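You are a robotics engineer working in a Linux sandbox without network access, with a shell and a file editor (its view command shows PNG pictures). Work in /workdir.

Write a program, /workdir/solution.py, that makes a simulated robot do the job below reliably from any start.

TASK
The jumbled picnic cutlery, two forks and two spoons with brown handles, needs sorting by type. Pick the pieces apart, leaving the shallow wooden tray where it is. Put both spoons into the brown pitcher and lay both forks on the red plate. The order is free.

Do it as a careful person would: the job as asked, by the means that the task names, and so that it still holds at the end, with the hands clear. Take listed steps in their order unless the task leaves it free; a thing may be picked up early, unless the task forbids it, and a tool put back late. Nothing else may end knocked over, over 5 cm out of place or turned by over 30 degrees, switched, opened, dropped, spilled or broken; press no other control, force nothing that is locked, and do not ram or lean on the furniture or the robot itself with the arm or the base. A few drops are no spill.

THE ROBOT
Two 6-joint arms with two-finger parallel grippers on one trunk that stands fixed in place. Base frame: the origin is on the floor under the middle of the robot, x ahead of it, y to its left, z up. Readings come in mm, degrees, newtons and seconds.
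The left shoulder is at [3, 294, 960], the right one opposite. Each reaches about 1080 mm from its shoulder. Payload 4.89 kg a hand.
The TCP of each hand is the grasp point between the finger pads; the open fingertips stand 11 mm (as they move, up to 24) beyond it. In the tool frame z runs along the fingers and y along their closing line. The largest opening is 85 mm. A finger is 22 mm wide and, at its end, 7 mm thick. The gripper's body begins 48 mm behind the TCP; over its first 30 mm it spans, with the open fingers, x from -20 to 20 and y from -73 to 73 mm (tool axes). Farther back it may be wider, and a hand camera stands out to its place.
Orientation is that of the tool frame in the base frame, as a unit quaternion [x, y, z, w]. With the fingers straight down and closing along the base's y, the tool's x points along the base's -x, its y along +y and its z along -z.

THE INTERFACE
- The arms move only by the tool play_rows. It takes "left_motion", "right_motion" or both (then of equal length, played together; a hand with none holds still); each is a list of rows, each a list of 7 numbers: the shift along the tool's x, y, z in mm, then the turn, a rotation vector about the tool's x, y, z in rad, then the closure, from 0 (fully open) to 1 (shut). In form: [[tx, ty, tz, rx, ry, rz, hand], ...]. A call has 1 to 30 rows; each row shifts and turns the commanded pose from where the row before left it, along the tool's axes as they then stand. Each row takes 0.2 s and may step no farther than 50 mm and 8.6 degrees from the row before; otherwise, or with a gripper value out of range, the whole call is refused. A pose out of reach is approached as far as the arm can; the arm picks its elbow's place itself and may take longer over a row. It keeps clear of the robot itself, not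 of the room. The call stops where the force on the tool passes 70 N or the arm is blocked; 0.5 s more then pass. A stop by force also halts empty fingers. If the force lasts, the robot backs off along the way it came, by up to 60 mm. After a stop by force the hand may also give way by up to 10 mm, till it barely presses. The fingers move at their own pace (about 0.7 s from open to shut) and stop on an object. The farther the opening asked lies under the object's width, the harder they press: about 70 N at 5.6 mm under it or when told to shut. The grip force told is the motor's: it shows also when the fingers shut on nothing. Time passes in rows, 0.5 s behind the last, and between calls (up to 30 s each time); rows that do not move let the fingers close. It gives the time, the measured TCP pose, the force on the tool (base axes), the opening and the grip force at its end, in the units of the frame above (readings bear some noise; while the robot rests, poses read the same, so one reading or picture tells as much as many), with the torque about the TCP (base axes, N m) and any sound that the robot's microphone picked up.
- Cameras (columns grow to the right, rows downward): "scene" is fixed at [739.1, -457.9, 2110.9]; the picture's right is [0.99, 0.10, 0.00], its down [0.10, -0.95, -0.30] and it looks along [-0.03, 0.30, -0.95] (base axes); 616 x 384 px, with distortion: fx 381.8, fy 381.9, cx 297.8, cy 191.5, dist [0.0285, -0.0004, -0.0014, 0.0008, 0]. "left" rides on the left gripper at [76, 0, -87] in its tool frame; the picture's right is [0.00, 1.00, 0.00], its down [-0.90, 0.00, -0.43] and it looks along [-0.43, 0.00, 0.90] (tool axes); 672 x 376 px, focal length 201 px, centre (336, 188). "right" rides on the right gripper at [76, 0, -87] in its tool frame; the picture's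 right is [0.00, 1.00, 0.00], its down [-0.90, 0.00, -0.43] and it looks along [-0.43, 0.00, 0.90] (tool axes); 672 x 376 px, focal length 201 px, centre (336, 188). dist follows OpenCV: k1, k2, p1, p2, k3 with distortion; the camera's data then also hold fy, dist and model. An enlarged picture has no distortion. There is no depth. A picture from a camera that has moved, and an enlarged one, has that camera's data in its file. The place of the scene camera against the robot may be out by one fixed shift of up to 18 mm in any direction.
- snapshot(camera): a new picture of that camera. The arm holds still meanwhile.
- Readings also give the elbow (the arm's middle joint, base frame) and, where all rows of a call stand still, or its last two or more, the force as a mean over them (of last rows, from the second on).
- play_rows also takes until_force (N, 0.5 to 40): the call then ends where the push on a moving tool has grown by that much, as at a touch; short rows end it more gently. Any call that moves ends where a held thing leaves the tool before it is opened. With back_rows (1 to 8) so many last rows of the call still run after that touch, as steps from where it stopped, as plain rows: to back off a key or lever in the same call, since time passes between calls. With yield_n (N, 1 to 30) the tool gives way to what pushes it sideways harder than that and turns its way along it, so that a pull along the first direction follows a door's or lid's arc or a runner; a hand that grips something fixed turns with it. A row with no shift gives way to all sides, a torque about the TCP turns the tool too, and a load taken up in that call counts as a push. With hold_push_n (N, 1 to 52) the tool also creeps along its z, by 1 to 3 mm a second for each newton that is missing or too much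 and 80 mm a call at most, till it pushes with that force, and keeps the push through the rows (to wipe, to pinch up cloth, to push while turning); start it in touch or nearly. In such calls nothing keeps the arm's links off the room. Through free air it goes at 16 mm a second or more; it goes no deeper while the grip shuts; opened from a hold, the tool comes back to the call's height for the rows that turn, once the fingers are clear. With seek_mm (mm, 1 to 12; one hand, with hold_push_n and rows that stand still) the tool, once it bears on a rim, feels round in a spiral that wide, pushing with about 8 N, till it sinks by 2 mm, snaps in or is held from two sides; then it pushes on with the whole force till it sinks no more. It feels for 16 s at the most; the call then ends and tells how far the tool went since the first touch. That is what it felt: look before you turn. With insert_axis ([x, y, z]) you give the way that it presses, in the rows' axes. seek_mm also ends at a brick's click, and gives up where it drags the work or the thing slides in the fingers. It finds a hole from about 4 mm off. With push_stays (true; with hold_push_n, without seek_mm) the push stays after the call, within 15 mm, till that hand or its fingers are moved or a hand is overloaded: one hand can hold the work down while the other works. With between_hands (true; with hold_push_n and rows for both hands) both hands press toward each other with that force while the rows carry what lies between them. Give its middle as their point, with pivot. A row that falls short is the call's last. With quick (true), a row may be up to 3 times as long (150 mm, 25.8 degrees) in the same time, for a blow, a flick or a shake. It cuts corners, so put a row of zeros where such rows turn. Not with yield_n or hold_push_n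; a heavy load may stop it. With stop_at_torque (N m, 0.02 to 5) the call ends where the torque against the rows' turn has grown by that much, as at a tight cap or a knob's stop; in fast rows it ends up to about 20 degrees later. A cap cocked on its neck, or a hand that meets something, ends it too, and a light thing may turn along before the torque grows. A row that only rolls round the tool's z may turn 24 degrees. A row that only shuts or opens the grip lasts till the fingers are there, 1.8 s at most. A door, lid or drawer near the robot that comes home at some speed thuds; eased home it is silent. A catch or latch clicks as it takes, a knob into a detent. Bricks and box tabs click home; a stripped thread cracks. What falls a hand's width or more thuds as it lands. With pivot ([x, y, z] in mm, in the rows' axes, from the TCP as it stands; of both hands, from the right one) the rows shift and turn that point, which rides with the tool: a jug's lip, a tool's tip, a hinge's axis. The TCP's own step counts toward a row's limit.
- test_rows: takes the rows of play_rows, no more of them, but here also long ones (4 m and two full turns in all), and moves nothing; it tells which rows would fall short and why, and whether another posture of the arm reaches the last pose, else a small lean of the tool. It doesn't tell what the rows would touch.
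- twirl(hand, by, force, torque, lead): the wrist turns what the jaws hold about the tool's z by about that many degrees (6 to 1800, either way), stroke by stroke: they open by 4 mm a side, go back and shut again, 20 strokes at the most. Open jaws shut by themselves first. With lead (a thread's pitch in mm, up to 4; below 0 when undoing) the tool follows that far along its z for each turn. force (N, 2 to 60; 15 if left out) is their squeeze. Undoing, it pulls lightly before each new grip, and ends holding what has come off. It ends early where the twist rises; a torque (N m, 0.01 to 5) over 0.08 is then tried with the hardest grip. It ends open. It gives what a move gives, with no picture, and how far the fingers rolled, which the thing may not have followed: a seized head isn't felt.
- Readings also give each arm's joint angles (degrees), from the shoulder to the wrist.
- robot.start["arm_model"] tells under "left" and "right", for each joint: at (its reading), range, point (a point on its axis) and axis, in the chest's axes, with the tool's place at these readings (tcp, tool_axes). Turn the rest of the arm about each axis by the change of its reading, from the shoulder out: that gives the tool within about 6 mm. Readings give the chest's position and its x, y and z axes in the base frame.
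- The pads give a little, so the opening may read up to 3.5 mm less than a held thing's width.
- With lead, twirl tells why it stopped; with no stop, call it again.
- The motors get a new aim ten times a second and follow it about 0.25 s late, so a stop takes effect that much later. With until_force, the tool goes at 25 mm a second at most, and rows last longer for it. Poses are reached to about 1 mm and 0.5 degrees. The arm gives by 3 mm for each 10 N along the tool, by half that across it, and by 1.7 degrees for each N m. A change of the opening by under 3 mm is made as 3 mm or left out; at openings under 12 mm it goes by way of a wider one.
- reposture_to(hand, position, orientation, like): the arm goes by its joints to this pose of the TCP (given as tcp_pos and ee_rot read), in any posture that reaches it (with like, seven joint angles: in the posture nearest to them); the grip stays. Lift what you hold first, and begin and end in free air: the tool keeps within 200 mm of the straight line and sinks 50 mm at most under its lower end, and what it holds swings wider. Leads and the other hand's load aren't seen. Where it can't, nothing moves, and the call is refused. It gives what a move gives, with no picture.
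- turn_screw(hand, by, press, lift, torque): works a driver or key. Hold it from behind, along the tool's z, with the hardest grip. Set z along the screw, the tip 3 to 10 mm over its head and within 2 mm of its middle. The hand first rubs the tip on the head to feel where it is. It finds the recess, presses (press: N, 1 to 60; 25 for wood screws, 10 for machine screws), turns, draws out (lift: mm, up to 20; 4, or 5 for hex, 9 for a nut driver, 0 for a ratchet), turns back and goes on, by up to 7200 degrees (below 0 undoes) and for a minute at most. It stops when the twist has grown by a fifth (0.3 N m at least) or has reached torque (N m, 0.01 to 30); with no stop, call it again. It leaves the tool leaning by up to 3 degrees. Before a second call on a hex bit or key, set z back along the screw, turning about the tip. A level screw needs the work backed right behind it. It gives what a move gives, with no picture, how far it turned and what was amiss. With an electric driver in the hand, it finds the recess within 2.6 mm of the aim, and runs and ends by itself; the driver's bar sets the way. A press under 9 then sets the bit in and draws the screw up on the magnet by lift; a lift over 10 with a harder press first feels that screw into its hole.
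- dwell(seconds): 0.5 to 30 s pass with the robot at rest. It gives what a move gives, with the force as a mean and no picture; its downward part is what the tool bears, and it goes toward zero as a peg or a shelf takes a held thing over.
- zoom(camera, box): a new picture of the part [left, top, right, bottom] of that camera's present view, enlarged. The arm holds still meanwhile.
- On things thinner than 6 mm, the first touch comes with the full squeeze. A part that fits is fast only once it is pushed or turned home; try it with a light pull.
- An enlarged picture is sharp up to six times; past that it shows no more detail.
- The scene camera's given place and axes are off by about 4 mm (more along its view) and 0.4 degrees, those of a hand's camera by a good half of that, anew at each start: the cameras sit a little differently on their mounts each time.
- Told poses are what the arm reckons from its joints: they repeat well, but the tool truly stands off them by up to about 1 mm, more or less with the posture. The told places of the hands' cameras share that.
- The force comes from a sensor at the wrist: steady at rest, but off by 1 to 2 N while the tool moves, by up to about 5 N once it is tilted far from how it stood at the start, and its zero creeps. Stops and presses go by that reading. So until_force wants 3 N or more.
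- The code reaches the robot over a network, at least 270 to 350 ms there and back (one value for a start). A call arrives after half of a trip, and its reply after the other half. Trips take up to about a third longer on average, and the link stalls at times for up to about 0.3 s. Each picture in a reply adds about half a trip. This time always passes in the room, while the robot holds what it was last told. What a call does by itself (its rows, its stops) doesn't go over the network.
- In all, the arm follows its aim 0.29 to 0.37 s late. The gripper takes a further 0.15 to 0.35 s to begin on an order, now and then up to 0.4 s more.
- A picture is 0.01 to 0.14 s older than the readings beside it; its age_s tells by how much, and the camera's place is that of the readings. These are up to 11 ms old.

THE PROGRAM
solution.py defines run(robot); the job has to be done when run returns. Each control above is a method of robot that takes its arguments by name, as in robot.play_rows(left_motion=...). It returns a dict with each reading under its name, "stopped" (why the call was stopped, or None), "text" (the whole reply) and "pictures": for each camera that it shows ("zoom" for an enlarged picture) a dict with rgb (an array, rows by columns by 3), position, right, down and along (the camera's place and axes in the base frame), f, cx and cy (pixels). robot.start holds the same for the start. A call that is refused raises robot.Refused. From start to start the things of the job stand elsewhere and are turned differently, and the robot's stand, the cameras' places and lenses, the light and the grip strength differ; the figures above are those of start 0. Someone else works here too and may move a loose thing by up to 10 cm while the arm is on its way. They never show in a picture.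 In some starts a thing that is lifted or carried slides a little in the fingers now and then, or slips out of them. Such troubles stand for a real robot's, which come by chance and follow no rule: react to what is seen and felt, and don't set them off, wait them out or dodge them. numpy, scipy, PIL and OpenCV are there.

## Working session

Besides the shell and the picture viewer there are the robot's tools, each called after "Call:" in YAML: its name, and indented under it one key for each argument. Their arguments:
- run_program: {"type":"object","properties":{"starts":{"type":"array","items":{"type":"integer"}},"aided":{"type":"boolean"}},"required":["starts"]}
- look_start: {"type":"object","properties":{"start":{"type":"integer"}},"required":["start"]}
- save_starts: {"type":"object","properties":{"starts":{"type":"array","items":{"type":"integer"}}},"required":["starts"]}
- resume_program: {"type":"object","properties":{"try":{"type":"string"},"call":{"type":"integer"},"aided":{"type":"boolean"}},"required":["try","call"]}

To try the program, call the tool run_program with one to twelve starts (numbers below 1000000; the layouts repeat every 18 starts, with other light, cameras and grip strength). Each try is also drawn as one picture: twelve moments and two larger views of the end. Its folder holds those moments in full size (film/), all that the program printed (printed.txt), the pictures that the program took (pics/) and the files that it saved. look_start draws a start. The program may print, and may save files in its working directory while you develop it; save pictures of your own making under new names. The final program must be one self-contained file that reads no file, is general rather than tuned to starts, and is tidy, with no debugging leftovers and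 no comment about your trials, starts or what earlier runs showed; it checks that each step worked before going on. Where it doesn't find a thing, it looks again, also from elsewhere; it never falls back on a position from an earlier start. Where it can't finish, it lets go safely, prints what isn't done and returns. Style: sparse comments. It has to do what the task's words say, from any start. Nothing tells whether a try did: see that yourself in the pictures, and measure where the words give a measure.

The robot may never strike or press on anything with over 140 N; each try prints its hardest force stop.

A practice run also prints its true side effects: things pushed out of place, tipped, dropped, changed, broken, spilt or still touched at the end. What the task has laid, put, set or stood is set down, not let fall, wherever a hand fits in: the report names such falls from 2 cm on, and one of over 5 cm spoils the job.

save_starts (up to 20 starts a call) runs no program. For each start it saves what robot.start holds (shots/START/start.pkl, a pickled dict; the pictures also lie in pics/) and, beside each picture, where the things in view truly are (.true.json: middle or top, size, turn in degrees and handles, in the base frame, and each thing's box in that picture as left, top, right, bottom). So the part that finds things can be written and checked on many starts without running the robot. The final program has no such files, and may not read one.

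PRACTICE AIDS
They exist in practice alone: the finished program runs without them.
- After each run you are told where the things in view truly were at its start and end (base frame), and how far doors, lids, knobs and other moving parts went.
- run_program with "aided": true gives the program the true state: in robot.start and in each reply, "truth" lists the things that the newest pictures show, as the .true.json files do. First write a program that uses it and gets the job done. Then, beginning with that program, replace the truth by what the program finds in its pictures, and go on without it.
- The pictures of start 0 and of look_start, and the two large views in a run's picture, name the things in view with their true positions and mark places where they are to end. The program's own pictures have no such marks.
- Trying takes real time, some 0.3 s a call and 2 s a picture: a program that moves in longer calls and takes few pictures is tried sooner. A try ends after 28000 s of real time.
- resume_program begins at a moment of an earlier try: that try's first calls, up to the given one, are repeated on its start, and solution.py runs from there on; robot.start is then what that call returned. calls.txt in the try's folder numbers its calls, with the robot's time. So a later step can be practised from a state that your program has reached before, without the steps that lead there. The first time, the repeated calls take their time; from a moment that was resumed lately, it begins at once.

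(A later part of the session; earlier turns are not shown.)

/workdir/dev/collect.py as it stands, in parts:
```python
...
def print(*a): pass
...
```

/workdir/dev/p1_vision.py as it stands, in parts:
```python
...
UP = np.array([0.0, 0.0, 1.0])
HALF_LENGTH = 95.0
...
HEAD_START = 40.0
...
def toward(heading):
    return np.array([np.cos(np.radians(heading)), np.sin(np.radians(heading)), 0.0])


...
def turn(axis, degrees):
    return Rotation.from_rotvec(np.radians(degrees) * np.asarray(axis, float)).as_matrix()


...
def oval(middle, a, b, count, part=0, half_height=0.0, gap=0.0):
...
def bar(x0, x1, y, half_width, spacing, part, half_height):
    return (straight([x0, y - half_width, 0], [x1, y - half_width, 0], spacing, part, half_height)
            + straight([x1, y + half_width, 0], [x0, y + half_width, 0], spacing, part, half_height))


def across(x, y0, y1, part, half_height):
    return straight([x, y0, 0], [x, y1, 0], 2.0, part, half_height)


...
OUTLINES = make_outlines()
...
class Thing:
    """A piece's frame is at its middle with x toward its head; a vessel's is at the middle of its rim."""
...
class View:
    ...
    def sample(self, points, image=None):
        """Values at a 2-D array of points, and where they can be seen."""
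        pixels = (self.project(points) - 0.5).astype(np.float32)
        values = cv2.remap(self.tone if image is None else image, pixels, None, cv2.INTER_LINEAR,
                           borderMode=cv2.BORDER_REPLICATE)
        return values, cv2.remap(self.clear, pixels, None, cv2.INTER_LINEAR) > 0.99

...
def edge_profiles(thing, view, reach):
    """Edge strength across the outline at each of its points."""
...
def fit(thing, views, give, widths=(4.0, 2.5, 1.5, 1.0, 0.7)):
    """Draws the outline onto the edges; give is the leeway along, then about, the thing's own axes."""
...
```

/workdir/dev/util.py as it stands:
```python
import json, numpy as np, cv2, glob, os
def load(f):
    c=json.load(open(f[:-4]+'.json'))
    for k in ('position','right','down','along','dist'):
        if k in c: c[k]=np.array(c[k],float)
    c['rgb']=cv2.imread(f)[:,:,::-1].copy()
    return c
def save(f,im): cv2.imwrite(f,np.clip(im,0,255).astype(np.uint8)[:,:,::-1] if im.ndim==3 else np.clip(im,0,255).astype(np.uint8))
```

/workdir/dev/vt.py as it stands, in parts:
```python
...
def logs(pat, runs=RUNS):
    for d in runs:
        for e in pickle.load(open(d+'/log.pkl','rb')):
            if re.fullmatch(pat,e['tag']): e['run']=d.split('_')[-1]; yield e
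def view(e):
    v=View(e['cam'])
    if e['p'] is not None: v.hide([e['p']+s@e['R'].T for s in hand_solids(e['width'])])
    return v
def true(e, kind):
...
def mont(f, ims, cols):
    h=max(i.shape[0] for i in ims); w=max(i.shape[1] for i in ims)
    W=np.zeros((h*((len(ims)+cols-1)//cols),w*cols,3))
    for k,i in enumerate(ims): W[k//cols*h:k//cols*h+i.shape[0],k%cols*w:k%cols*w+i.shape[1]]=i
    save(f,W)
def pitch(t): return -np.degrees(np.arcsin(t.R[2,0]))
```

```bash
cd /workdir && cat dev/collect.py
```

```text
import numpy as np, cv2, pickle
from scipy.spatial.transform import Rotation as Rot

def tool(heading, tilt, cam_far=True):
    h, t = np.radians([heading, tilt])
    d = np.array([np.cos(h), np.sin(h), 0.]); up = np.array([0, 0, 1.])
    z = d*np.sin(t) - up*np.cos(t)
    x = d*np.cos(t) + up*np.sin(t)
    if not cam_far: x = -x
    return np.column_stack([x, np.cross(z, x), z])

class Arm:
    def __init__(s, robot, side):
        s.r, s.side, s.grip = robot, side, 0.
        s.take(robot.start)
    def take(s, rep):
        s.rep = rep
        s.p = np.array(rep[s.side+'_tcp_pos'], float)
        s.R = Rot.from_quat(rep[s.side+'_ee_rot']).as_matrix()
        return rep
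    def rows(s, p, R, step=45., turn=8., p0=None, R0=None):
        p0 = s.p if p0 is None else p0; R0 = s.R if R0 is None else R0
        rv = Rot.from_matrix(R0.T @ R).as_rotvec()
        n = int(max(1, np.ceil(np.linalg.norm(p-p0)/step), np.ceil(np.degrees(np.linalg.norm(rv))/turn)))
        out = []; Rc = R0
        for i in range(n):
            out.append([*map(float, Rc.T @ (p-p0)/n), *map(float, rv/n), s.grip])
            Rc = Rc @ Rot.from_rotvec(rv/n).as_matrix()
        return out
    def go(s, p, R=None, step=45., turn=8., **kw):
        p = np.array(p, float); R = s.R if R is None else R
        rows = s.rows(p, R, step, turn)
        for i in range(0, len(rows), 30):
            rep = s.take(s.r.play_rows(**{s.side+'_motion': rows[i:i+30]}, **kw))
            if rep['stopped']: break
        print(s.side, 'go', np.round(p), 'err', np.round(s.p-p, 1), round(np.degrees(Rot.from_matrix(s.R.T@R).magnitude()), 2), rep['stopped'], rep[s.side+'_joint angles'], rep[s.side+'_force'], rep['time'])
        return rep
    def hand(s, g, n=1):
        s.grip = g
        return s.take(s.r.play_rows(**{s.side+'_motion': [[0,0,0,0,0,0,g]]*n}))
    def reposture(s, p, R, like=None):
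        kw = {} if like is None else {'like': like}
        rep = s.take(s.r.reposture_to(hand=s.side, position=list(map(float, p)), orientation=list(map(float, Rot.from_matrix(R).as_quat())), **kw))
        print(rep['text'])
        return rep

def project(c, P):
    d = np.atleast_2d(P) - c['position']
    q = np.stack([d@c['right'], d@c['down']], -1)/(d@c['along'])[:, None]
    if 'dist' in c:
        k1,k2,p1,p2,k3 = c['dist']; x, y = q.T; r2 = x*x+y*y; k = 1+k1*r2+k2*r2**2+k3*r2**3
        q = np.stack([x*k+2*p1*x*y+p2*(r2+2*x*x), y*k+p1*(r2+2*y*y)+2*p2*x*y], -1)
    return q*[c['f'], c.get('fy', c['f'])] + [c['cx'], c['cy']]

class Kin:
    def __init__(s, start, side):
        m = start['arm_model'][side]
        use = [i for i, a in enumerate(m['axis']) if np.linalg.norm(a) > .5]
        s.use = use
        C = np.array(start['chest axes'], float).T; o = np.array(start['chest position'], float)
        s.at = np.array(m['at'])[use]; s.rng = np.array(m['range'])[use]
        s.pt = np.array(m['point'])[use] @ C.T + o
        s.ax = np.array(m['axis'])[use] @ C.T; s.ax /= np.linalg.norm(s.ax, axis=1)[:, None]
        s.p0 = C @ m['tcp'] + o; s.R0 = C @ np.array(m['tool_axes']).T
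    def fk(s, q):
        M = Rot.from_rotvec(s.ax*np.radians(q-s.at)[:, None]).as_matrix()
        R, t = np.eye(3), np.zeros(3); pts, axs = [], []
        for i in range(6):
            pts.append(R @ s.pt[i] + t); axs.append(R @ s.ax[i])
            t = t + R @ (s.pt[i] - M[i] @ s.pt[i]); R = R @ M[i]
        return R @ s.p0 + t, R @ s.R0, np.array(pts), np.array(axs)
    def ik(s, p, R, q):
        q = np.array(q, float)
        for _ in range(60):
            pc, Rc, pts, axs = s.fk(q)
            e = np.r_[p-pc, 300*Rot.from_matrix(R @ Rc.T).as_rotvec()]
            if np.linalg.norm(e) < .3: return q
            J = np.vstack([np.cross(axs, pc-pts).T, 300*axs.T])
            dq = np.degrees(np.linalg.solve(J.T@J + 25*np.eye(6), J.T@e))
            q += dq*min(1, 20/np.abs(dq).max())
        return None

class Arm2(Arm):
    def __init__(s, robot, side):
        s.k = Kin(robot.start, side)
        super().__init__(robot, side)
    @property
    def q(s): return np.array(s.rep[s.side+'_joint angles'])[s.k.use]
    def solve(s, p, R):
        q = s.k.ik(np.array(p, float), R, [20, 40, 70, 140, 90, 180 if R[2, 0] > 0 else 0])
        if q is None: return None
        q[5] = (q[5]+180) % 360-180
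        return q
    def swing(s, p, R):
        p = np.array(p, float)
        q1 = s.solve(p, R); q0 = s.q
        print('target q', np.round(q1))
        n = int(max(1, np.ceil(np.linalg.norm(p-s.p)/45), np.ceil(np.abs(q1-q0).max()/7)))
        rows = []; pc, Rc = s.p, s.R
        for i in range(1, n+1):
            Rn = R if i == n else s.k.fk(q0+(q1-q0)*i/n)[1]
            pn = s.p+(p-s.p)*i/n
            rows += s.rows(pn, Rn, 48, 8.4, pc, Rc); pc, Rc = pn, Rn
        for i in range(0, len(rows), 30):
            rep = s.take(s.r.play_rows(**{s.side+'_motion': rows[i:i+30]}))
        print(s.side, 'swing', np.round(p), 'err', np.round(s.p-p, 1), round(np.degrees(Rot.from_matrix(s.R.T@R).magnitude()), 2), rep['stopped'], rep[s.side+'_joint angles'], rep['time'])
    def zoom_on(s, P, half, cam=None):
        c = s.r.snapshot(camera=s.side)['pictures'][s.side]
        u, v = project(c, P)[0]
        return s.r.zoom(camera=s.side, box=[int(max(0,u-half*1.78)), int(max(0,v-half)), int(min(672,u+half*1.78)), int(min(376,v+half))])

UP = np.array([0, 0, 1.])
LOG = []; TR = {}
import builtins
def print(*a): pass
OUT = open('out.txt', 'w')
def say(*a): builtins.print(*a, file=OUT, flush=True)
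def rec(tag, rep, arm=None):
    for n, c in rep['pictures'].items():
        LOG.append(dict(tag=tag, cam=c, truth=rep.get('truth'), p=None if arm is None else arm.p, R=None if arm is None else arm.R, width=None if arm is None else arm.rep[arm.side+'_width']))
        return c
def snap(A, tag): return rec(tag, A.r.snapshot(camera=A.side), A)
def camof(A):
    return dict(position=A.p+A.R@[76,0,-87], right=A.R@[0,1,0], down=A.R@[-.903,0,-.43], along=A.R@[-.43,0,.903], f=201, cx=336, cy=188)
def zoom(robot, name, c, P, half, tag, A=None):
    pts = np.array(P)+half*np.array([[1,0,0],[-1,0,0],[0,1,0],[0,-1,0]])
    uv = project(c, pts); w, h = (616,384) if name=='scene' else (672,376)
    lo = np.clip(uv.min(0), 0, [w-20,h-20]); hi = np.clip(uv.max(0), 20, [w,h])
    return rec(tag, robot.zoom(camera=name, box=[int(lo[0]),int(lo[1]),int(hi[0]),int(hi[1])]), A)
def tr(robot, name, tag='scene'):
    rep = robot.snapshot(camera='scene'); rec(tag, rep)
    say(round(rep['time']) if 'time' in rep else '', tag, [(t['name'][-5:], *map(int, t['centre']), int(t['yaw']), t['tilt']) for t in rep['truth'] if t['name'][-4:] in ('poon','fork','late','cher')])
    return [t for t in rep['truth'] if name in t['name']]
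def axis(t):
    y, p = np.radians([t['yaw'], t['tilt']])
    return np.array([np.cos(y)*np.cos(p), np.sin(y)*np.cos(p), -np.sin(p)])
def pick(A, t, s, below, tilt):
    R = tool(t['yaw'], tilt); c = np.array(t['centre'])
    corner = c + s*axis(t) - below*UP
    p = corner - R @ [-11, 0, 23.5]
    A.grip = 0
    A.swing(p+100*UP+50*R[:, 1]*(-1 if A.side=='left' else 1), R)
    zoom(A.r, A.side, camof(A), c, 115, 'A_'+t['name'], A)
    A.grip = .65
    A.go(p+25*UP, R)
    zoom(A.r, A.side, camof(A), c, 110, 'C_'+t['name'], A)
    A.go(p, R, step=3, until_force=4)
    A.hand(1)
    tip = A.R.T @ (c+95*axis(t)-A.p)
    A.go(A.p+70*UP, step=20)
    held(A, 'held_'+t['name'])
    return tip, R
def held(A, tag):
    rep = A.r.zoom(camera=A.side, box=[226, 30, 446, 260]); rec(tag, rep, A)
    for t in rep['truth']:
        q = A.R.T@(np.array(t['centre'])-A.p)
        if np.linalg.norm(q) < 110 and t['name'] in ('spoon', 'fork'): say('   ', tag, t['name'], np.round(q, 1), t['tilt'], 'w', A.rep[A.side+'_width'])

def run(robot):
    try: work(robot)
    finally: pickle.dump(LOG, open('log.pkl', 'wb'))

def work(robot):
    things = robot.start['truth']
    sp = sorted([t for t in things if t['name']=='spoon'], key=lambda t: -t['centre'][1])
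    mid = np.mean([t['centre'] for t in sp], 0)
    L = Arm2(robot, 'left'); Rr = Arm2(robot, 'right')
    L.swing([650, 200, 1330], tool(-10, 28, False)); Rr.swing([650, -200, 1330], tool(10, 28, False))
    for A in (L, Rr):
        c = snap(A, 'over_'+A.side); zoom(robot, A.side, c, mid, 170, 'overz_'+A.side, A)
    Rr.swing([450, -480, 1300], tool(0, 20, False))
    zoom(robot, 'scene', robot.start['pictures']['scene'], mid, 190, 'scenez')
    for t, (fw, side) in zip(sp, ((0, 15), (5, -33))):
        tip, R = pick(L, t, -68, 9, 45)
        if L.rep['left_width'] < 10: say('LOST'); tr(robot, ''); return
        pit = tr(robot, 'pitcher', 'lifted')[0]
        y = np.radians(pit['yaw']); pc = np.array(pit['centre'])-32*np.array([np.cos(y), np.sin(y), 0]); pc[2] = pit['foot_top_z'][1]
        h = np.degrees(np.arctan2(pc[1]-420, pc[0]-60))+7
        R2 = tool(h, 46, False)
        fwd = np.array([np.cos(np.radians(h)), np.sin(np.radians(h)), 0]); lat = np.cross(UP, fwd)
        p = pc + side*lat + fw*fwd + 25*UP - R2 @ tip
        L.go([L.p[0], L.p[1]+30, 1110])
        L.swing(p-150*fwd, R2)
        snap(L, 'stage'); held(L, 'held2_spoon')
        L.go(p, R2)
        snap(L, 'above'); held(L, 'held3_spoon')
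        pit2 = tr(robot, 'pitcher', 'above')
        if L.rep['left_width'] < 10: say('LOST'); return
        if pit2 and np.linalg.norm(np.array(pit2[0]['centre'])-pit['centre']) > 5: say('PITCHER MOVED'); return
        L.go(p-170*UP, R2, step=8, until_force=3)
        L.go(p-225*UP, R2, step=2.5, until_force=3)
        say('tip', np.round(L.p + L.R@tip - pc), 'tcp', np.round(L.p-pc), L.rep['left_force'], L.rep['left_torque'])
        tr(robot, 'spoon', 'down')
        L.hand(.68, 3)
        L.go(L.p - 25*R2[:, 2] + 40*UP, step=10)
        L.grip = 0
        L.go(L.p + 100*UP - 100*R2[:, 2])
        tr(robot, 'spoon', 'released')
        L.swing(pc+[-20, 0, 110], tool(h+15, 42))
        zoom(robot, 'left', camof(L), pc, 90, 'inside', L)
        zoom(robot, 'scene', robot.start['pictures']['scene'], pc, 100, 'scene_inside')
        L.go([680, 100, 1170], tool(10, 40))
    L.swing([450, 480, 1300], tool(0, 20, False))
    Rr.swing([620, -250, 1200], tool(-15, 30))
    for t, side in zip(sorted(tr(robot, 'fork'), key=lambda t: t['centre'][1]), (-20, 20)):
        tip, R = pick(Rr, t, -28, 4.5, 25)
        if Rr.rep['right_width'] < 10: say('LOST'); tr(robot, ''); return
        pl = np.array(tr(robot, 'plate', 'lifted')[0]['centre'])
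        R2 = tool(-20, 25)
        m = pl + side*np.array([np.sin(np.radians(20)), np.cos(np.radians(20)), 0])
        p = m + 95*np.array([np.cos(np.radians(20)), -np.sin(np.radians(20)), 0]) - R2 @ tip
        Rr.go(p+70*UP, R2)
        snap(Rr, 'plate'); held(Rr, 'held2_fork')
        pl2 = tr(robot, 'plate', 'above')
        if Rr.rep['right_width'] < 10: say('LOST'); return
        if pl2 and np.linalg.norm(np.array(pl2[0]['centre'])-pl) > 5: say('PLATE MOVED'); return
        Rr.go(p+25*UP, R2)
        Rr.go(p-10*UP, R2, step=2.5, until_force=3)
        Rr.hand(.65, 2)
        Rr.go(Rr.p+30*UP, step=15)
        Rr.grip = 0
        Rr.go(Rr.p+130*UP-[40,0,0])
        zoom(robot, 'right', camof(Rr), pl, 140, 'laid', Rr)
    Rr.swing([450, -480, 1300], tool(0, 20, False))
    zoom(robot, 'scene', robot.start['pictures']['scene'], pl, 190, 'scene_plate')
    tr(robot, '', 'end')
```

```bash
cd /workdir && cat dev/vt.py dev/t1.py dev/t2.py; nproc; free -g
```

```text
import sys, pickle, glob, time, re; sys.path.insert(0,'dev')
from p1_vision import *
from util import save
np.set_printoptions(suppress=True, precision=2, linewidth=200)
RUNS=sorted(glob.glob('runs/00[67]_start*'), key=lambda d:int(d.split('start')[1]))
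def logs(pat, runs=RUNS):
    for d in runs:
        for e in pickle.load(open(d+'/log.pkl','rb')):
            if re.fullmatch(pat,e['tag']): e['run']=d.split('_')[-1]; yield e
def view(e):
    v=View(e['cam'])
    if e['p'] is not None: v.hide([e['p']+s@e['R'].T for s in hand_solids(e['width'])])
    return v
def true(e, kind):
    out=[]
    for t in e['truth']:
        if kind not in t['name']: continue
        p=np.array(t['centre']); R=turn(UP,t['yaw'])
        if kind in('spoon','fork'): R=R@turn([0,1,0],t['tilt'])
        if kind=='pitcher': p=p-32*toward(t['yaw']); p[2]=t['foot_top_z'][0]+PITCHER_HEIGHT
        if kind=='plate': p[2]=t['foot_top_z'][0]+PLATE_HEIGHT
        if kind=='tray': p[2]=t['foot_top_z'][0]+TRAY_HEIGHT
        out.append(Thing(kind,p,R))
    return out
def draw(v, things, sc=1.0, mask=True):
    im=v.rgb.copy()
    if mask: im[...,2]+=70*(1-v.clear)
    im=cv2.resize(np.clip(im,0,255),None,fx=sc,fy=sc,interpolation=cv2.INTER_AREA if sc<1 else cv2.INTER_CUBIC)
    for t in things:
        for u in v.project(silhouette(t,v)[0])*sc: cv2.rectangle(im,tuple(u.astype(int)),tuple(u.astype(int)+(sc>=1)),(0,255,0) if t.kind!='fork' else (0,255,255),-1)
    return im
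def mont(f, ims, cols):
    h=max(i.shape[0] for i in ims); w=max(i.shape[1] for i in ims)
    W=np.zeros((h*((len(ims)+cols-1)//cols),w*cols,3))
    for k,i in enumerate(ims): W[k//cols*h:k//cols*h+i.shape[0],k%cols*w:k%cols*w+i.shape[1]]=i
    save(f,W)
def pitch(t): return -np.degrees(np.arcsin(t.R[2,0]))
exec(open('dev/vt.py').read())
rng=np.random.default_rng(0); ims=[]
for kind in ('spoon','fork'):
    A=list(logs('A_'+kind)); C=list(logs('C_'+kind))
    for a,c in zip(A,C):
        t=min(true(c,kind),key=lambda t:np.linalg.norm(t.p-c['p']-60*toward(10)))
        if min(np.linalg.norm(t.p-u.p) for u in true(a,kind))>3: continue
        vs=[view(a),view(c)]
        s=Thing(kind,t.p+rng.normal(0,2,3),turn(UP,t.heading+rng.normal(0,1)))
        t0=time.time(); f=fit(s,vs,[10,10,8,.1,6,6]); g=fit(s,vs[1:],[10,10,8,.1,6,6])
        print(a['run'],kind,t.R.T@(f.p-t.p),'yaw %.1f pitch %.1f'%(f.heading-t.heading,pitch(f)),support(f,vs),'| mono',t.R.T@(g.p-t.p),'%.1f'%pitch(g))
        if a['run'] in('start17','start2') and len(ims)<8: ims+=[draw(v,[f]) for v in vs]
mont('pics/a.png',ims[2:6]+ims[-2:],2)
exec(open('dev/vt.py').read())
import p1_vision as V
def fingers(w=42.5, th=5.5, tip=7.0, hw=11.0, L=32.0, hb=11.):
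    rows=[]
    for s in (-1,1):
        rows+=straight([s*w,tip-L+2,hw],[s*w,tip-2,hw],2.0,0)+straight([s*w,tip-26,-hb],[s*w,tip-8,-hb],1.5,1)
        rows+=straight([s*(w+th),tip-L+2,hw],[s*(w+th),tip-2,hw],2.0,2)
        for k,z in enumerate((tip,tip-L)): rows+=straight([s*(w+1),z,hw],[s*(w+th-1),z,hw],0.3,3+k)
    return np.array(rows)
E=[(e,View(e['cam'])) for e in logs('over_(left|right)')]
par=dict(w=42.5,th=5.5,tip=7.,hw=11.,L=32.,hb=11.)
for it in range(6):
    V.OUTLINES['fingers']=O=fingers(**par); D=[]; res=[]; F=[]
    for e,v in E:
        t=Thing('fingers',e['p'],e['R'][:,[1,2,0]])
        f=fit(t,[v],[5,5,5,.01,.01,.01],(3,2,1.2,.8,.5)); D.append(e['R'].T@(f.p-t.p)); F.append(f)
        P,N,T,off,st,seen=edge_profiles(f,v,2.0); m=(st**2@off)/((st**2).sum(1)+1e-12)
        Nl=O[:,3:5]; sg=np.where(O[:,6]>=3,Nl[:,1],Nl[:,0]*np.sign(O[:,0]))
        res.append([np.median((m*sg)[O[:,6]==k]) for k in range(5)])
    r=np.median(res,0); d=np.mean(D,0); print({k:round(float(v),2) for k,v in par.items()},'res',r,'mean',d,'sd',np.std(D,0))
    par['th']+=r[2]-r[0]; par['L']+=r[3]-r[4]; par['tip']+=d[2]; par['hw']+=d[0]; par['hb']+=-d[0]-(r[1]-r[0])*2
pickle.dump({(e['run'],e['tag'][5:]):d for (e,v),d in zip(E,D)},open('dev/cal.pkl','wb'))
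for (e,v),d,f in zip(E,D,F): print(e['run'],e['tag'],d,round(f.score,2),end=' | ' if 'left' in e['tag'] else '\n')
mont('pics/a.png',[draw(E[k][1],[F[k]],4,False)[820:1250,880:1810] for k in (0,23)],1)
2
               total        used        free      shared  buff/cache   available
Mem:               3           0           3           0           0           3
Swap:              0           0           0
```

```bash
cd /workdir && cat > dev/t3.py <<'EOF'
exec(open('dev/vt.py').read())
cal=pickle.load(open('dev/cal.pkl','rb'))
rng=np.random.default_rng(0)
for kind,side in (('spoon','left'),('fork','right')):
    A=list(logs('A_'+kind)); C=list(logs('C_'+kind)); E0=[];E1=[]
    for a,c in zip(A,C):
        t=min(true(c,kind),key=lambda t:np.linalg.norm(t.p-c['p']-60*toward(10)))
        if min(np.linalg.norm(t.p-u.p) for u in true(a,kind))>3: continue
        vs=[view(a),view(c)]
        s=Thing(kind,t.p+rng.normal(0,2,3),turn(UP,t.heading+rng.normal(0,1)))
        f=fit(s,vs,[10,10,8,.1,6,6])
        for v,e in zip(vs,(a,c)): v.position=v.position-e['R']@cal[(a['run'],side)]
        g=fit(s,vs,[10,10,8,.1,6,6])
        E0.append(t.R.T@(f.p-t.p));E1.append(t.R.T@(g.p-t.p))
        print(a['run'],kind,E0[-1],E1[-1],'yaw %.1f pitch %.1f'%(g.heading-t.heading,pitch(g)-pitch(t)))
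    print(np.mean(E0,0),np.std(E0,0),np.mean(E1,0),np.std(E1,0))
EOF
python3 dev/t3.py
```

```text
start0 spoon [ 0.29 -1.77 -3.16] [ 0.15 -0.34  1.04] yaw 0.3 pitch -1.5
start0 spoon [ 0.18 -2.28 -2.91] [ 0.06 -0.87  1.31] yaw -0.1 pitch -1.2
start1 spoon [ 3.89  0.45 -3.3 ] [1.75 1.01 1.31] yaw 0.7 pitch -1.5
start1 spoon [ 4.3  -0.01 -4.34] [2.19 0.53 0.32] yaw 0.2 pitch -1.8
start2 spoon [-0.49  0.36  0.34] [ 0.55 -0.2   0.94] yaw -0.2 pitch -1.1
start2 spoon [-0.67 -0.4   0.57] [ 0.37 -0.95  1.18] yaw 0.3 pitch -1.0
start3 spoon [-0.44  0.89  0.1 ] [-0.11 -1.36  0.91] yaw -0.2 pitch -1.2
start3 spoon [-0.5   1.21  0.21] [-0.17 -1.04  1.03] yaw 0.3 pitch -1.2
start6 spoon [-2.64  0.29  0.24] [-0.64 -0.08  1.43] yaw 0.7 pitch -0.9
start6 spoon [-2.49  0.55 -0.27] [-0.48  0.17  0.91] yaw 0.5 pitch -1.3
start7 spoon [ 1.65  2.09 -0.15] [0.78 1.15 0.16] yaw 0.5 pitch -1.6
start9 spoon [-1.84  2.09  0.88] [0.98 1.01 0.73] yaw 0.1 pitch -1.1
start9 spoon [-2.27  1.74  0.86] [0.57 0.65 0.64] yaw 0.7 pitch -1.6
start11 spoon [0.39 1.65 2.43] [0.97 0.96 1.19] yaw 0.2 pitch -1.9
start14 spoon [0.11 2.1  3.61] [-0.31  0.83  2.14] yaw 0.6 pitch -1.7
start14 spoon [0.36 2.28 3.57] [-0.05  1.02  2.05] yaw 0.0 pitch -1.7
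start15 spoon [-2.96  2.86 -0.97] [ 0.18  1.14 -0.63] yaw 0.5 pitch -1.7
start15 spoon [-3.26  2.47  0.2 ] [-0.11  0.75  0.51] yaw 0.1 pitch -1.3
start16 spoon [ 3.03  1.26 -0.22] [1.09 1.04 0.11] yaw 0.3 pitch -1.9
start16 spoon [2.96 1.14 0.34] [1.03 0.92 0.66] yaw 0.8 pitch -1.7
start17 spoon [-0.76  0.98 -2.1 ] [ 0.05 -0.62 -0.18] yaw -0.1 pitch -2.1
start17 spoon [-1.52  1.07  0.03] [-0.7  -0.53  1.95] yaw 0.4 pitch -1.1
[-0.12  0.96 -0.18] [2.13 1.26 1.99] [0.37 0.24 0.9 ] [0.73 0.82 0.68]
start0 fork [-1.98 -1.33 -2.45] [-0.59  0.32 -2.44] yaw -0.6 pitch -0.8
start0 fork [-2.35 -1.43 -2.9 ] [-0.96  0.23 -2.94] yaw -0.6 pitch -1.3
start1 fork [ 4.19 -0.22 -1.7 ] [ 1.37 -0.23 -3.87] yaw -1.0 pitch -1.2
start1 fork [ 3.82 -1.49 -0.9 ] [ 1.01 -1.49 -3.1 ] yaw -0.6 pitch -0.2
start2 fork [-0.13 -0.18  3.15] [ 0.2   1.42 -0.26] yaw -0.1 pitch -0.3
start2 fork [-1.17 -0.1   2.96] [-0.83  1.49 -0.54] yaw -0.2 pitch -0.7
start3 fork [ 1.43  2.13 -4.15] [ 0.32  1.19 -3.37] yaw -0.4 pitch -1.4
start3 fork [ 1.55  1.92 -3.11] [ 0.44  0.97 -2.31] yaw -0.3 pitch -0.9
start6 fork [ 3.57 -0.73 -1.15] [ 1.16  0.81 -2.99] yaw -0.3 pitch -1.2
start6 fork [ 3.43 -0.86 -0.15] [ 1.04  0.69 -2.11] yaw -0.3 pitch -1.2
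start9 fork [-2.19  0.21 -3.94] [ 0.14  0.98 -2.65] yaw 0.0 pitch -1.8
start14 fork [ 2.03  2.22 -3.  ] [ 0.52  1.78 -1.85] yaw -0.6 pitch -0.3
start14 fork [ 1.92  1.79 -3.42] [ 0.4   1.34 -2.25] yaw -0.6 pitch -1.0
start16 fork [ 2.15 -0.49 -3.88] [ 0.37  0.42 -4.29] yaw -0.5 pitch -0.8
start16 fork [ 2.75 -0.07 -3.92] [ 0.97  0.82 -4.33] yaw -0.3 pitch -1.3
[ 1.27  0.09 -1.9 ] [2.2  1.26 2.27] [ 0.37  0.72 -2.62] [0.69 0.79 1.14]
```

View /workdir/start0/pics/000_scene.png

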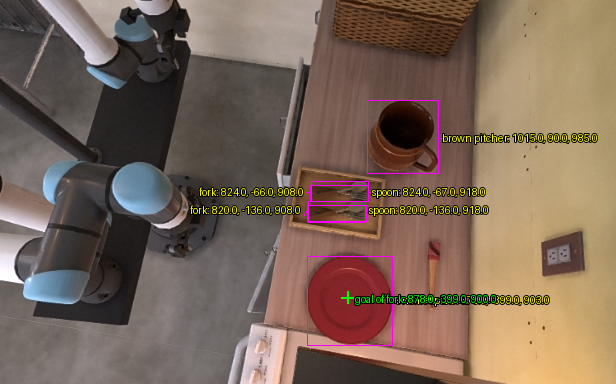

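```bash
cd /workdir && cat > dev/t4.py <<'EOF'
exec(open('dev/vt.py').read())
cal=pickle.load(open('dev/cal.pkl','rb'))
import p1_vision as V
for kind,side in (('spoon','left'),('fork','right')):
    A=list(logs('A_'+kind)); C=list(logs('C_'+kind)); O=OUTLINES[kind]
    rows=[[] for _ in O]
    for a,c in zip(A,C):
        t=min(true(c,kind),key=lambda t:np.linalg.norm(t.p-c['p']-60*toward(10)))
        if min(np.linalg.norm(t.p-u.p) for u in true(a,kind))>3: continue
        for e in (a,c):
            v=view(e); v.position=v.position-e['R']@cal[(a['run'],side)]
            P,N,T,off,st,seen=edge_profiles(t,v,3.5)
            m=(st**3@off)/((st**3).sum(1)+1e-18)
            sheet=np.cross(P-v.position,T); gain=sheet/(sheet*N).sum(1,keepdims=True)
            for i in range(len(O)):
                if seen[i] and st[i].max()>.05**2: rows[i].append((m[i],gain[i]@t.R[:,2],e is a))
    print(kind, t.p, t.heading, pitch(t))
    for i in range(0,len(O),3):
        r=np.array(rows[i])
        if len(r)<8: continue
        a=r[r[:,2]==1]; c=r[r[:,2]==0]
        if len(a)<3 or len(c)<3: continue
        print(O[i,[0,1,3,4]],'A miss %.1f g %.2f | C miss %.1f g %.2f'%(np.median(a[:,0]),np.median(a[:,1]),np.median(c[:,0]),np.median(c[:,1])))
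EOF
python3 dev/t4.py
```

```text
spoon [908. -14. 915.] 31.0 3.999999999999999
[-90.27  -8.5    0.    -1.  ] A miss -0.1 g 0.25 | C miss -0.2 g 0.05
[-79.9  -8.5   0.   -1. ] A miss -0.7 g 0.25 | C miss 0.0 g 0.05
[-69.52  -8.5    0.    -1.  ] A miss -0.6 g 0.25 | C miss 0.3 g 0.05
[-59.15  -8.5    0.    -1.  ] A miss -0.7 g 0.25 | C miss 0.3 g 0.05
[-48.77  -8.5    0.    -1.  ] A miss -0.8 g 0.25 | C miss 0.3 g 0.05
[-38.4  -8.5   0.   -1. ] A miss -0.9 g 0.25 | C miss 0.3 g 0.05
[-28.02  -8.5    0.    -1.  ] A miss -1.0 g 0.25 | C miss 0.2 g 0.05
[-17.65  -8.5    0.    -1.  ] A miss -1.1 g 0.25 | C miss -0.1 g 0.05
[-10.73   8.5    0.     1.  ] A miss 1.2 g -0.17 | C miss 1.4 g 0.06
[-21.1   8.5   0.    1. ] A miss 1.1 g -0.17 | C miss 1.3 g 0.06
[-31.48   8.5    0.     1.  ] A miss 1.0 g -0.17 | C miss 1.2 g 0.06
[-41.85   8.5    0.     1.  ] A miss 0.4 g -0.17 | C miss 1.1 g 0.06
[-52.23   8.5    0.     1.  ] A miss 0.1 g -0.17 | C miss 1.2 g 0.06
[-62.6   8.5   0.    1. ] A miss -0.5 g -0.17 | C miss 0.7 g 0.06
[-72.98   8.5    0.     1.  ] A miss -0.4 g -0.17 | C miss 0.3 g 0.06
[-83.35   8.5    0.     1.  ] A miss -0.4 g -0.17 | C miss 0.0 g 0.06
[-95.   5.  -1.   0.] A miss -0.8 g -0.02 | C miss -1.4 g 0.00
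[-95.  -1.  -1.   0.] A miss -0.1 g -0.02 | C miss -0.5 g 0.00
[-6. -5.  1.  0.] A miss -0.6 g 0.41 | C miss -0.8 g 0.59
[-6.  1.  1.  0.] A miss 0.7 g 0.42 | C miss -0.3 g 0.59
[-2.46 -3.2   0.   -1.  ] A miss -0.1 g 0.23 | C miss 0.6 g 0.02
[ 6.75 -3.2   0.   -1.  ] A miss 0.4 g 0.23 | C miss -0.0 g 0.02
[15.96 -3.2   0.   -1.  ] A miss -0.5 g 0.23 | C miss -0.1 g 0.02
[25.18 -3.2   0.   -1.  ] A miss 0.0 g 0.23 | C miss -0.1 g 0.02
[34.39 -3.2   0.   -1.  ] A miss -0.4 g 0.23 | C miss -0.1 g 0.02
[34.39  3.2   0.    1.  ] A miss 0.3 g -0.20 | C miss 0.5 g 0.02
[25.18  3.2   0.    1.  ] A miss 0.3 g -0.20 | C miss 0.4 g 0.02
[15.96  3.2   0.    1.  ] A miss 0.4 g -0.20 | C miss 0.3 g 0.02
[6.75 3.2  0.   1.  ] A miss 0.7 g -0.20 | C miss 0.4 g 0.02
[-2.46  3.2   0.    1.  ] A miss 0.8 g -0.20 | C miss 0.6 g 0.02
[43.18 -8.64 -0.79 -0.62] A miss -1.1 g -0.33 | C miss -1.9 g -0.67
[ 49.15 -13.78  -0.52  -0.86] A miss -0.6 g -0.10 | C miss -1.3 g -0.41
[ 57.39 -17.2   -0.26  -0.97] A miss 1.1 g 0.10 | C miss 2.5 g -0.15
[ 66.88 -18.5   -0.02  -1.  ] A miss 2.7 g 0.28 | C miss 1.3 g 0.10
[ 76.45 -17.49   0.23  -0.97] A miss 0.7 g 0.46 | C miss 0.4 g 0.36
[ 84.91 -14.32   0.48  -0.88] A miss 1.2 g 0.63 | C miss 1.1 g 0.64
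[91.21 -9.37  0.75 -0.66] A miss 2.3 g 0.80 | C miss 2.2 g 0.95
[94.57 -3.26  0.97 -0.26] A miss 3.1 g 0.88 | C miss 3.0 g 1.19
[94.57  3.26  0.97  0.26] A miss 2.7 g 0.77 | C miss 3.0 g 1.19
[91.21  9.37  0.75  0.66] A miss 2.5 g 0.52 | C miss 2.9 g 0.96
[84.91 14.32  0.48  0.88] A miss 2.1 g 0.26 | C miss 2.8 g 0.65
[76.45 17.49  0.23  0.97] A miss 1.5 g 0.04 | C miss 2.1 g 0.37
[66.88 18.5  -0.02  1.  ] A miss 0.7 g -0.14 | C miss 1.5 g 0.11
[57.39 17.2  -0.26  0.97] A miss -0.2 g -0.31 | C miss 0.3 g -0.14
[49.15 13.78 -0.52  0.86] A miss -1.1 g -0.46 | C miss -1.1 g -0.40
[43.18  8.64 -0.79  0.62] A miss -1.7 g -0.60 | C miss -1.8 g -0.66
fork [921. -42. 904.] 3.0000000000000004 -0.0
[-79.9  -8.5   0.   -1. ] A miss -1.0 g -0.18 | C miss -0.3 g 0.05
[-69.52  -8.5    0.    -1.  ] A miss -1.5 g -0.18 | C miss -1.4 g 0.06
[-59.15  -8.5    0.    -1.  ] A miss -0.7 g -0.18 | C miss -1.2 g 0.06
[-48.77  -8.5    0.    -1.  ] A miss -1.2 g -0.18 | C miss -2.0 g 0.06
[-38.4  -8.5   0.   -1. ] A miss -0.8 g -0.18 | C miss -1.8 g 0.05
[-28.02  -8.5    0.    -1.  ] A miss -0.9 g -0.18 | C miss -2.1 g 0.06
[-17.65  -8.5    0.    -1.  ] A miss -0.7 g -0.18 | C miss -2.2 g 0.06
[-10.73   8.5    0.     1.  ] A miss -0.3 g 0.26 | C miss 0.9 g 0.06
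[-21.1   8.5   0.    1. ] A miss 0.3 g 0.26 | C miss 1.2 g 0.06
[-31.48   8.5    0.     1.  ] A miss 0.2 g 0.26 | C miss 1.1 g 0.06
[-41.85   8.5    0.     1.  ] A miss 0.3 g 0.26 | C miss 1.0 g 0.06
[-52.23   8.5    0.     1.  ] A miss 0.4 g 0.26 | C miss 1.0 g 0.06
[-62.6   8.5   0.    1. ] A miss 0.3 g 0.26 | C miss 1.1 g 0.06
[-72.98   8.5    0.     1.  ] A miss 0.3 g 0.26 | C miss 1.0 g 0.06
[-6. -5.  1.  0.] A miss 0.4 g -0.04 | C miss 0.7 g -0.06
[-6.  1.  1.  0.] A miss 1.4 g -0.04 | C miss 0.8 g -0.06
[-2.46 -3.2   0.   -1.  ] A miss -0.1 g -0.20 | C miss 0.4 g 0.02
[ 6.75 -3.2   0.   -1.  ] A miss -0.2 g -0.20 | C miss 0.1 g 0.02
[15.96 -3.2   0.   -1.  ] A miss -0.2 g -0.20 | C miss -0.1 g 0.02
[25.18 -3.2   0.   -1.  ] A miss -0.3 g -0.20 | C miss -0.0 g 0.02
[34.39 -3.2   0.   -1.  ] A miss -0.3 g -0.20 | C miss 0.0 g 0.02
[34.39  3.2   0.    1.  ] A miss 0.5 g 0.23 | C miss 0.5 g 0.02
[25.18  3.2   0.    1.  ] A miss 0.2 g 0.23 | C miss 0.4 g 0.02
[15.96  3.2   0.    1.  ] A miss 0.3 g 0.23 | C miss 0.5 g 0.02
[6.75 3.2  0.   1.  ] A miss 0.4 g 0.23 | C miss 0.4 g 0.02
[-2.46  3.2   0.    1.  ] A miss 0.4 g 0.23 | C miss 0.5 g 0.02
[ 49. -12.   0.  -1.] A miss -0.4 g -0.16 | C miss -0.5 g 0.08
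[55.4 12.   0.   1. ] A miss -0.3 g 0.27 | C miss -0.1 g 0.08
[45.8 12.   0.   1. ] A miss -0.2 g 0.27 | C miss -0.1 g 0.08
[40.  9. -1.  0.] A miss -0.1 g -0.16 | C miss -0.2 g -0.23
[40. -5. -1.  0.] A miss -0.1 g -0.16 | C miss 0.1 g -0.23
[ 40. -11.  -1.   0.] A miss -0.3 g -0.16 | C miss 0.2 g -0.23
[ 76.5 -12.    0.   -1. ] A miss -2.2 g -0.16 | C miss -2.1 g 0.08
[89.7 -8.4  0.   1. ] A miss 1.6 g 0.18 | C miss 1.7 g -0.05
[69.9 -8.4  0.   1. ] A miss 1.6 g 0.18 | C miss 1.9 g -0.05
[95.  -9.7  1.   0. ] A miss 0.0 g 0.40 | C miss -0.4 g 0.58
[76.5 -5.2  0.  -1. ] A miss 0.7 g -0.19 | C miss 0.6 g 0.03
[89.7 -1.6  0.   1. ] A miss 0.7 g 0.21 | C miss 0.3 g -0.01
[69.9 -1.6  0.   1. ] A miss 0.7 g 0.21 | C miss 0.5 g -0.01
[95.  -2.9  1.   0. ] A miss 0.0 g 0.40 | C miss -0.3 g 0.58
[76.5  1.6  0.  -1. ] A miss 0.9 g -0.22 | C miss 0.7 g -0.01
[89.7  5.2  0.   1. ] A miss 0.6 g 0.24 | C miss 0.5 g 0.03
[69.9  5.2  0.   1. ] A miss 0.6 g 0.24 | C miss 0.5 g 0.03
[95.   3.9  1.   0. ] A miss 0.0 g 0.40 | C miss -0.3 g 0.58
[76.5  8.4  0.  -1. ] A miss 1.5 g -0.25 | C miss 1.1 g -0.05
[89.7 12.   0.   1. ] A miss -2.7 g 0.27 | C miss -2.7 g 0.08
[69.9 12.   0.   1. ] A miss -2.6 g 0.27 | C miss -2.9 g 0.08
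[95.  10.7  1.   0. ] A miss -0.0 g 0.40 | C miss -0.4 g 0.58
```

```bash
cd /workdir && cat > dev/t5.py <<'EOF'
exec(open('dev/vt.py').read())
cal=pickle.load(open('dev/cal.pkl','rb'))
ims=[]
for kind,side in (('spoon','left'),('fork','right')):
    A=list(logs('A_'+kind)); C=list(logs('C_'+kind)); n=0
    for a,c in list(zip(A,C))[2::4][:2]:
        t=min(true(c,kind),key=lambda t:np.linalg.norm(t.p-c['p']-60*toward(10)))
        for e in (a,c):
            v=view(e); v.position=v.position-e['R']@cal[(a['run'],side)]
            xs=np.arange(-105,105,.2); ys=np.arange(25,-25,-.2)
            G=t.p+xs[None,:,None]*t.R[:,0]+ys[:,None,None]*t.R[:,1]
            im=v.sample(G,v.rgb)[0]; im=np.clip(im*1.3,0,255).copy()
            for o in OUTLINES[kind]: cv2.circle(im,(int((o[0]+105)*5),int((25-o[1])*5)),1,(0,255,0),-1)
            ims.append(im)
mont('pics/a.png',[ims[i] for i in (0,1,4,5,7)],1)
EOF
python3 dev/t5.py
```

```text
(no output)
```

View /workdir/pics/a.png

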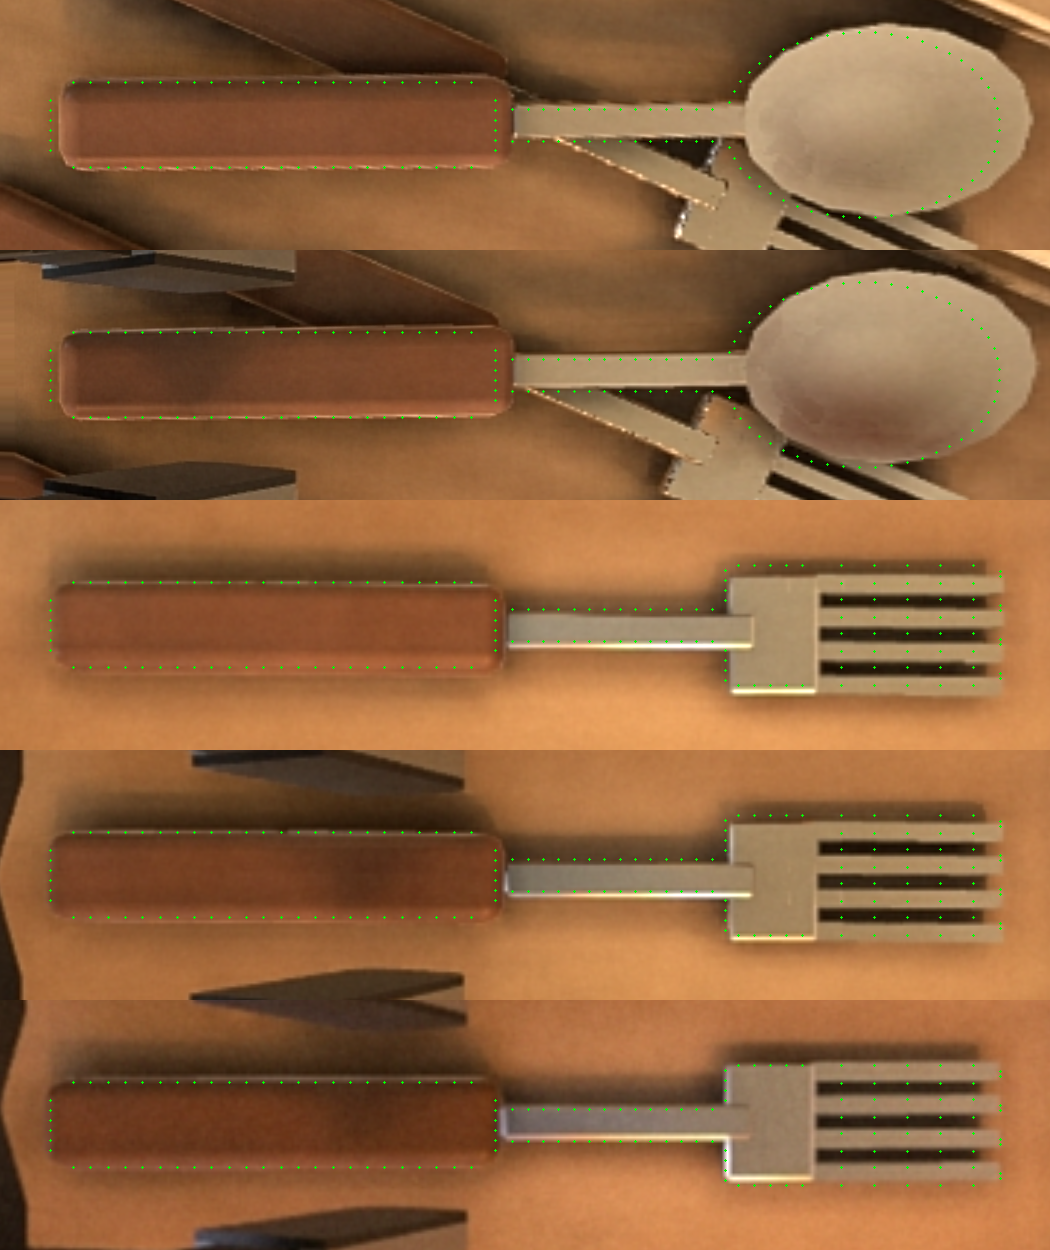

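```bash
cd /workdir && cat > dev/t6.py <<'EOF'
exec(open('dev/vt.py').read())
import p1_vision as V
cal=pickle.load(open('dev/cal.pkl','rb'))
D={}
for kind,side in (('spoon','left'),('fork','right')):
    D[kind]=[]
    for a,c in zip(list(logs('A_'+kind)),list(logs('C_'+kind))):
        t=min(true(c,kind),key=lambda t:np.linalg.norm(t.p-c['p']-60*toward(10)))
        if min(np.linalg.norm(t.p-u.p) for u in true(a,kind))>3: continue
        vs=[view(a),view(c)]
        for v,e in zip(vs,(a,c)): v.position=v.position-e['R']@cal[(a['run'],side)]
        D[kind].append((t,vs))
def mk(hw=8.5,hh=4.,front=-6,back=-95,nw=3.2,bz=0,ba=27.5,bb=18.5,bx=67.5,fw=12,py=(10.2,3.4),pw=1.8,fz=0):
    stem = (bar(back + 3, front - 3, 0, hw, 3.5, 0, hh) + across(back, 6, -6, 0, hh) + across(front, -6, 6, 0, hh)
            + bar(front + 2, HEAD_START - 1, 0, nw, 3.0, 1, 1.2))
    bowl = oval([bx, 0, bz], ba, bb, 50, 2, 1.0, gap=0.25)
    prongs = np.array(bar(41, 57, 0, fw, 3.0, 2, 1.0) + across(HEAD_START, fw, 4, 2, 1.0) + across(HEAD_START, -4, -fw, 2, 1.0)
              + [row for y in (-py[0], -py[1], py[1], py[0])
                 for row in bar(60, 93, y, pw, 7.0, 2, 0.5) + across(HALF_LENGTH, y - 1, y + 1, 2, 0.5)])
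    prongs[:,2]+=fz
    V.OUTLINES['spoon']=np.array(stem+bowl); V.OUTLINES['fork']=np.vstack([stem,prongs])
def ev(kind,**k):
    mk(**k); rng=np.random.default_rng(0); E=[];M=[];S=[]
    for t,vs in D[kind]:
        s=Thing(kind,t.p+rng.normal(0,1.5,3),turn(UP,t.heading+rng.normal(0,1)))
        for L,w in ((E,vs),(M,vs[1:])):
            g=fit(s,w,[10,10,8,.1,6,6]); L.append([*t.R.T@(g.p-t.p),g.heading-t.heading,pitch(g)-pitch(t),g.score])
    print(kind,k,'\n   ',np.mean(E,0),np.std(E,0)[:5],'mono',np.mean(M,0),np.std(M,0)[:5])
ev('spoon'); ev('spoon',bz=3); ev('spoon',bz=3,bb=19,ba=28,bx=67.5); ev('spoon',bz=3.5,bb=19,ba=28,bx=67,front=-5.5);ev('spoon',bz=3.5,bb=19,ba=28,bx=67,front=-5,hh=3)
ev('fork'); ev('fork',fw=11.5,py=(9.9,3.3),pw=1.7); ev('fork',fw=11.5,py=(9.9,3.3),pw=1.7,front=-5.5); ev('fork',fw=11.5,py=(9.9,3.3),pw=1.7,front=-5,hh=3);ev('fork',fw=11.5,py=(9.9,3.3),pw=1.7,front=-5,hh=3,hw=8.2)
EOF
python3 dev/t6.py
```

```text
spoon {} 
    [ 0.37  0.24  0.89  0.3  -1.46  0.96] [0.73 0.82 0.68 0.3  0.32] mono [-2.67  0.16  5.42  0.26  0.06  0.95] [1.77 0.76 2.01 0.3  0.63]
spoon {'bz': 3} 
    [ 0.25  0.18 -0.41  0.31 -0.32  0.96] [0.74 0.82 0.66 0.3  0.28] mono [-2.86  0.17  4.13  0.27  1.2   0.95] [1.58 0.77 2.16 0.3  0.68]
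spoon {'bz': 3, 'bb': 19, 'ba': 28, 'bx': 67.5} 
    [ 0.6   0.19 -0.29  0.23  0.22  0.96] [0.71 0.82 0.64 0.3  0.27] mono [-1.57  0.14  2.92  0.22  1.3   0.96] [1.56 0.77 2.04 0.31 0.59]
spoon {'bz': 3.5, 'bb': 19, 'ba': 28, 'bx': 67, 'front': -5.5} 
    [ 0.66  0.19 -0.37  0.24  0.23  0.95] [0.7  0.82 0.62 0.3  0.3 ] mono [-1.64  0.13  3.06  0.2   1.41  0.94] [1.68 0.77 1.96 0.32 0.54]
spoon {'bz': 3.5, 'bb': 19, 'ba': 28, 'bx': 67, 'front': -5, 'hh': 3} 
    [ 0.6   0.2  -0.16  0.25  0.34  0.95] [0.67 0.82 0.61 0.3  0.3 ] mono [-1.71  0.12  3.2   0.2   1.47  0.95] [1.7  0.77 2.04 0.32 0.56]
fork {} 
    [ 0.37  0.71 -2.59 -0.42 -0.94  0.92] [0.68 0.78 1.15 0.24 0.43] mono [ 0.45  0.77 -3.   -0.55 -1.02  0.96] [0.59 0.62 1.66 0.25 0.99]
fork {'fw': 11.5, 'py': (9.9, 3.3), 'pw': 1.7} 
    [ 0.3   0.7  -2.41 -0.42 -1.03  0.92] [0.68 0.78 1.13 0.23 0.44] mono [ 0.35  0.75 -2.21 -0.53 -0.74  0.96] [0.58 0.62 1.97 0.27 1.15]
fork {'fw': 11.5, 'py': (9.9, 3.3), 'pw': 1.7, 'front': -5.5} 
    [ 0.12  0.66 -2.17 -0.43 -1.1   0.92] [0.66 0.77 1.12 0.24 0.43] mono [ 0.05  0.69 -0.95 -0.49 -0.28  0.95] [0.56 0.62 1.96 0.27 1.13]
fork {'fw': 11.5, 'py': (9.9, 3.3), 'pw': 1.7, 'front': -5, 'hh': 3} 
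    [-0.06  0.6  -1.6  -0.42 -0.94  0.92] [0.66 0.78 1.12 0.24 0.47] mono [-0.24  0.64  0.51 -0.45  0.31  0.95] [0.53 0.63 2.07 0.28 1.16]
fork {'fw': 11.5, 'py': (9.9, 3.3), 'pw': 1.7, 'front': -5, 'hh': 3, 'hw': 8.2} 
    [-0.05  0.75 -1.68 -0.55 -0.96  0.92] [0.66 0.75 0.99 0.24 0.41] mono [-0.24  0.76  0.86 -0.55  0.52  0.96] [0.53 0.62 1.76 0.25 1.01]
```

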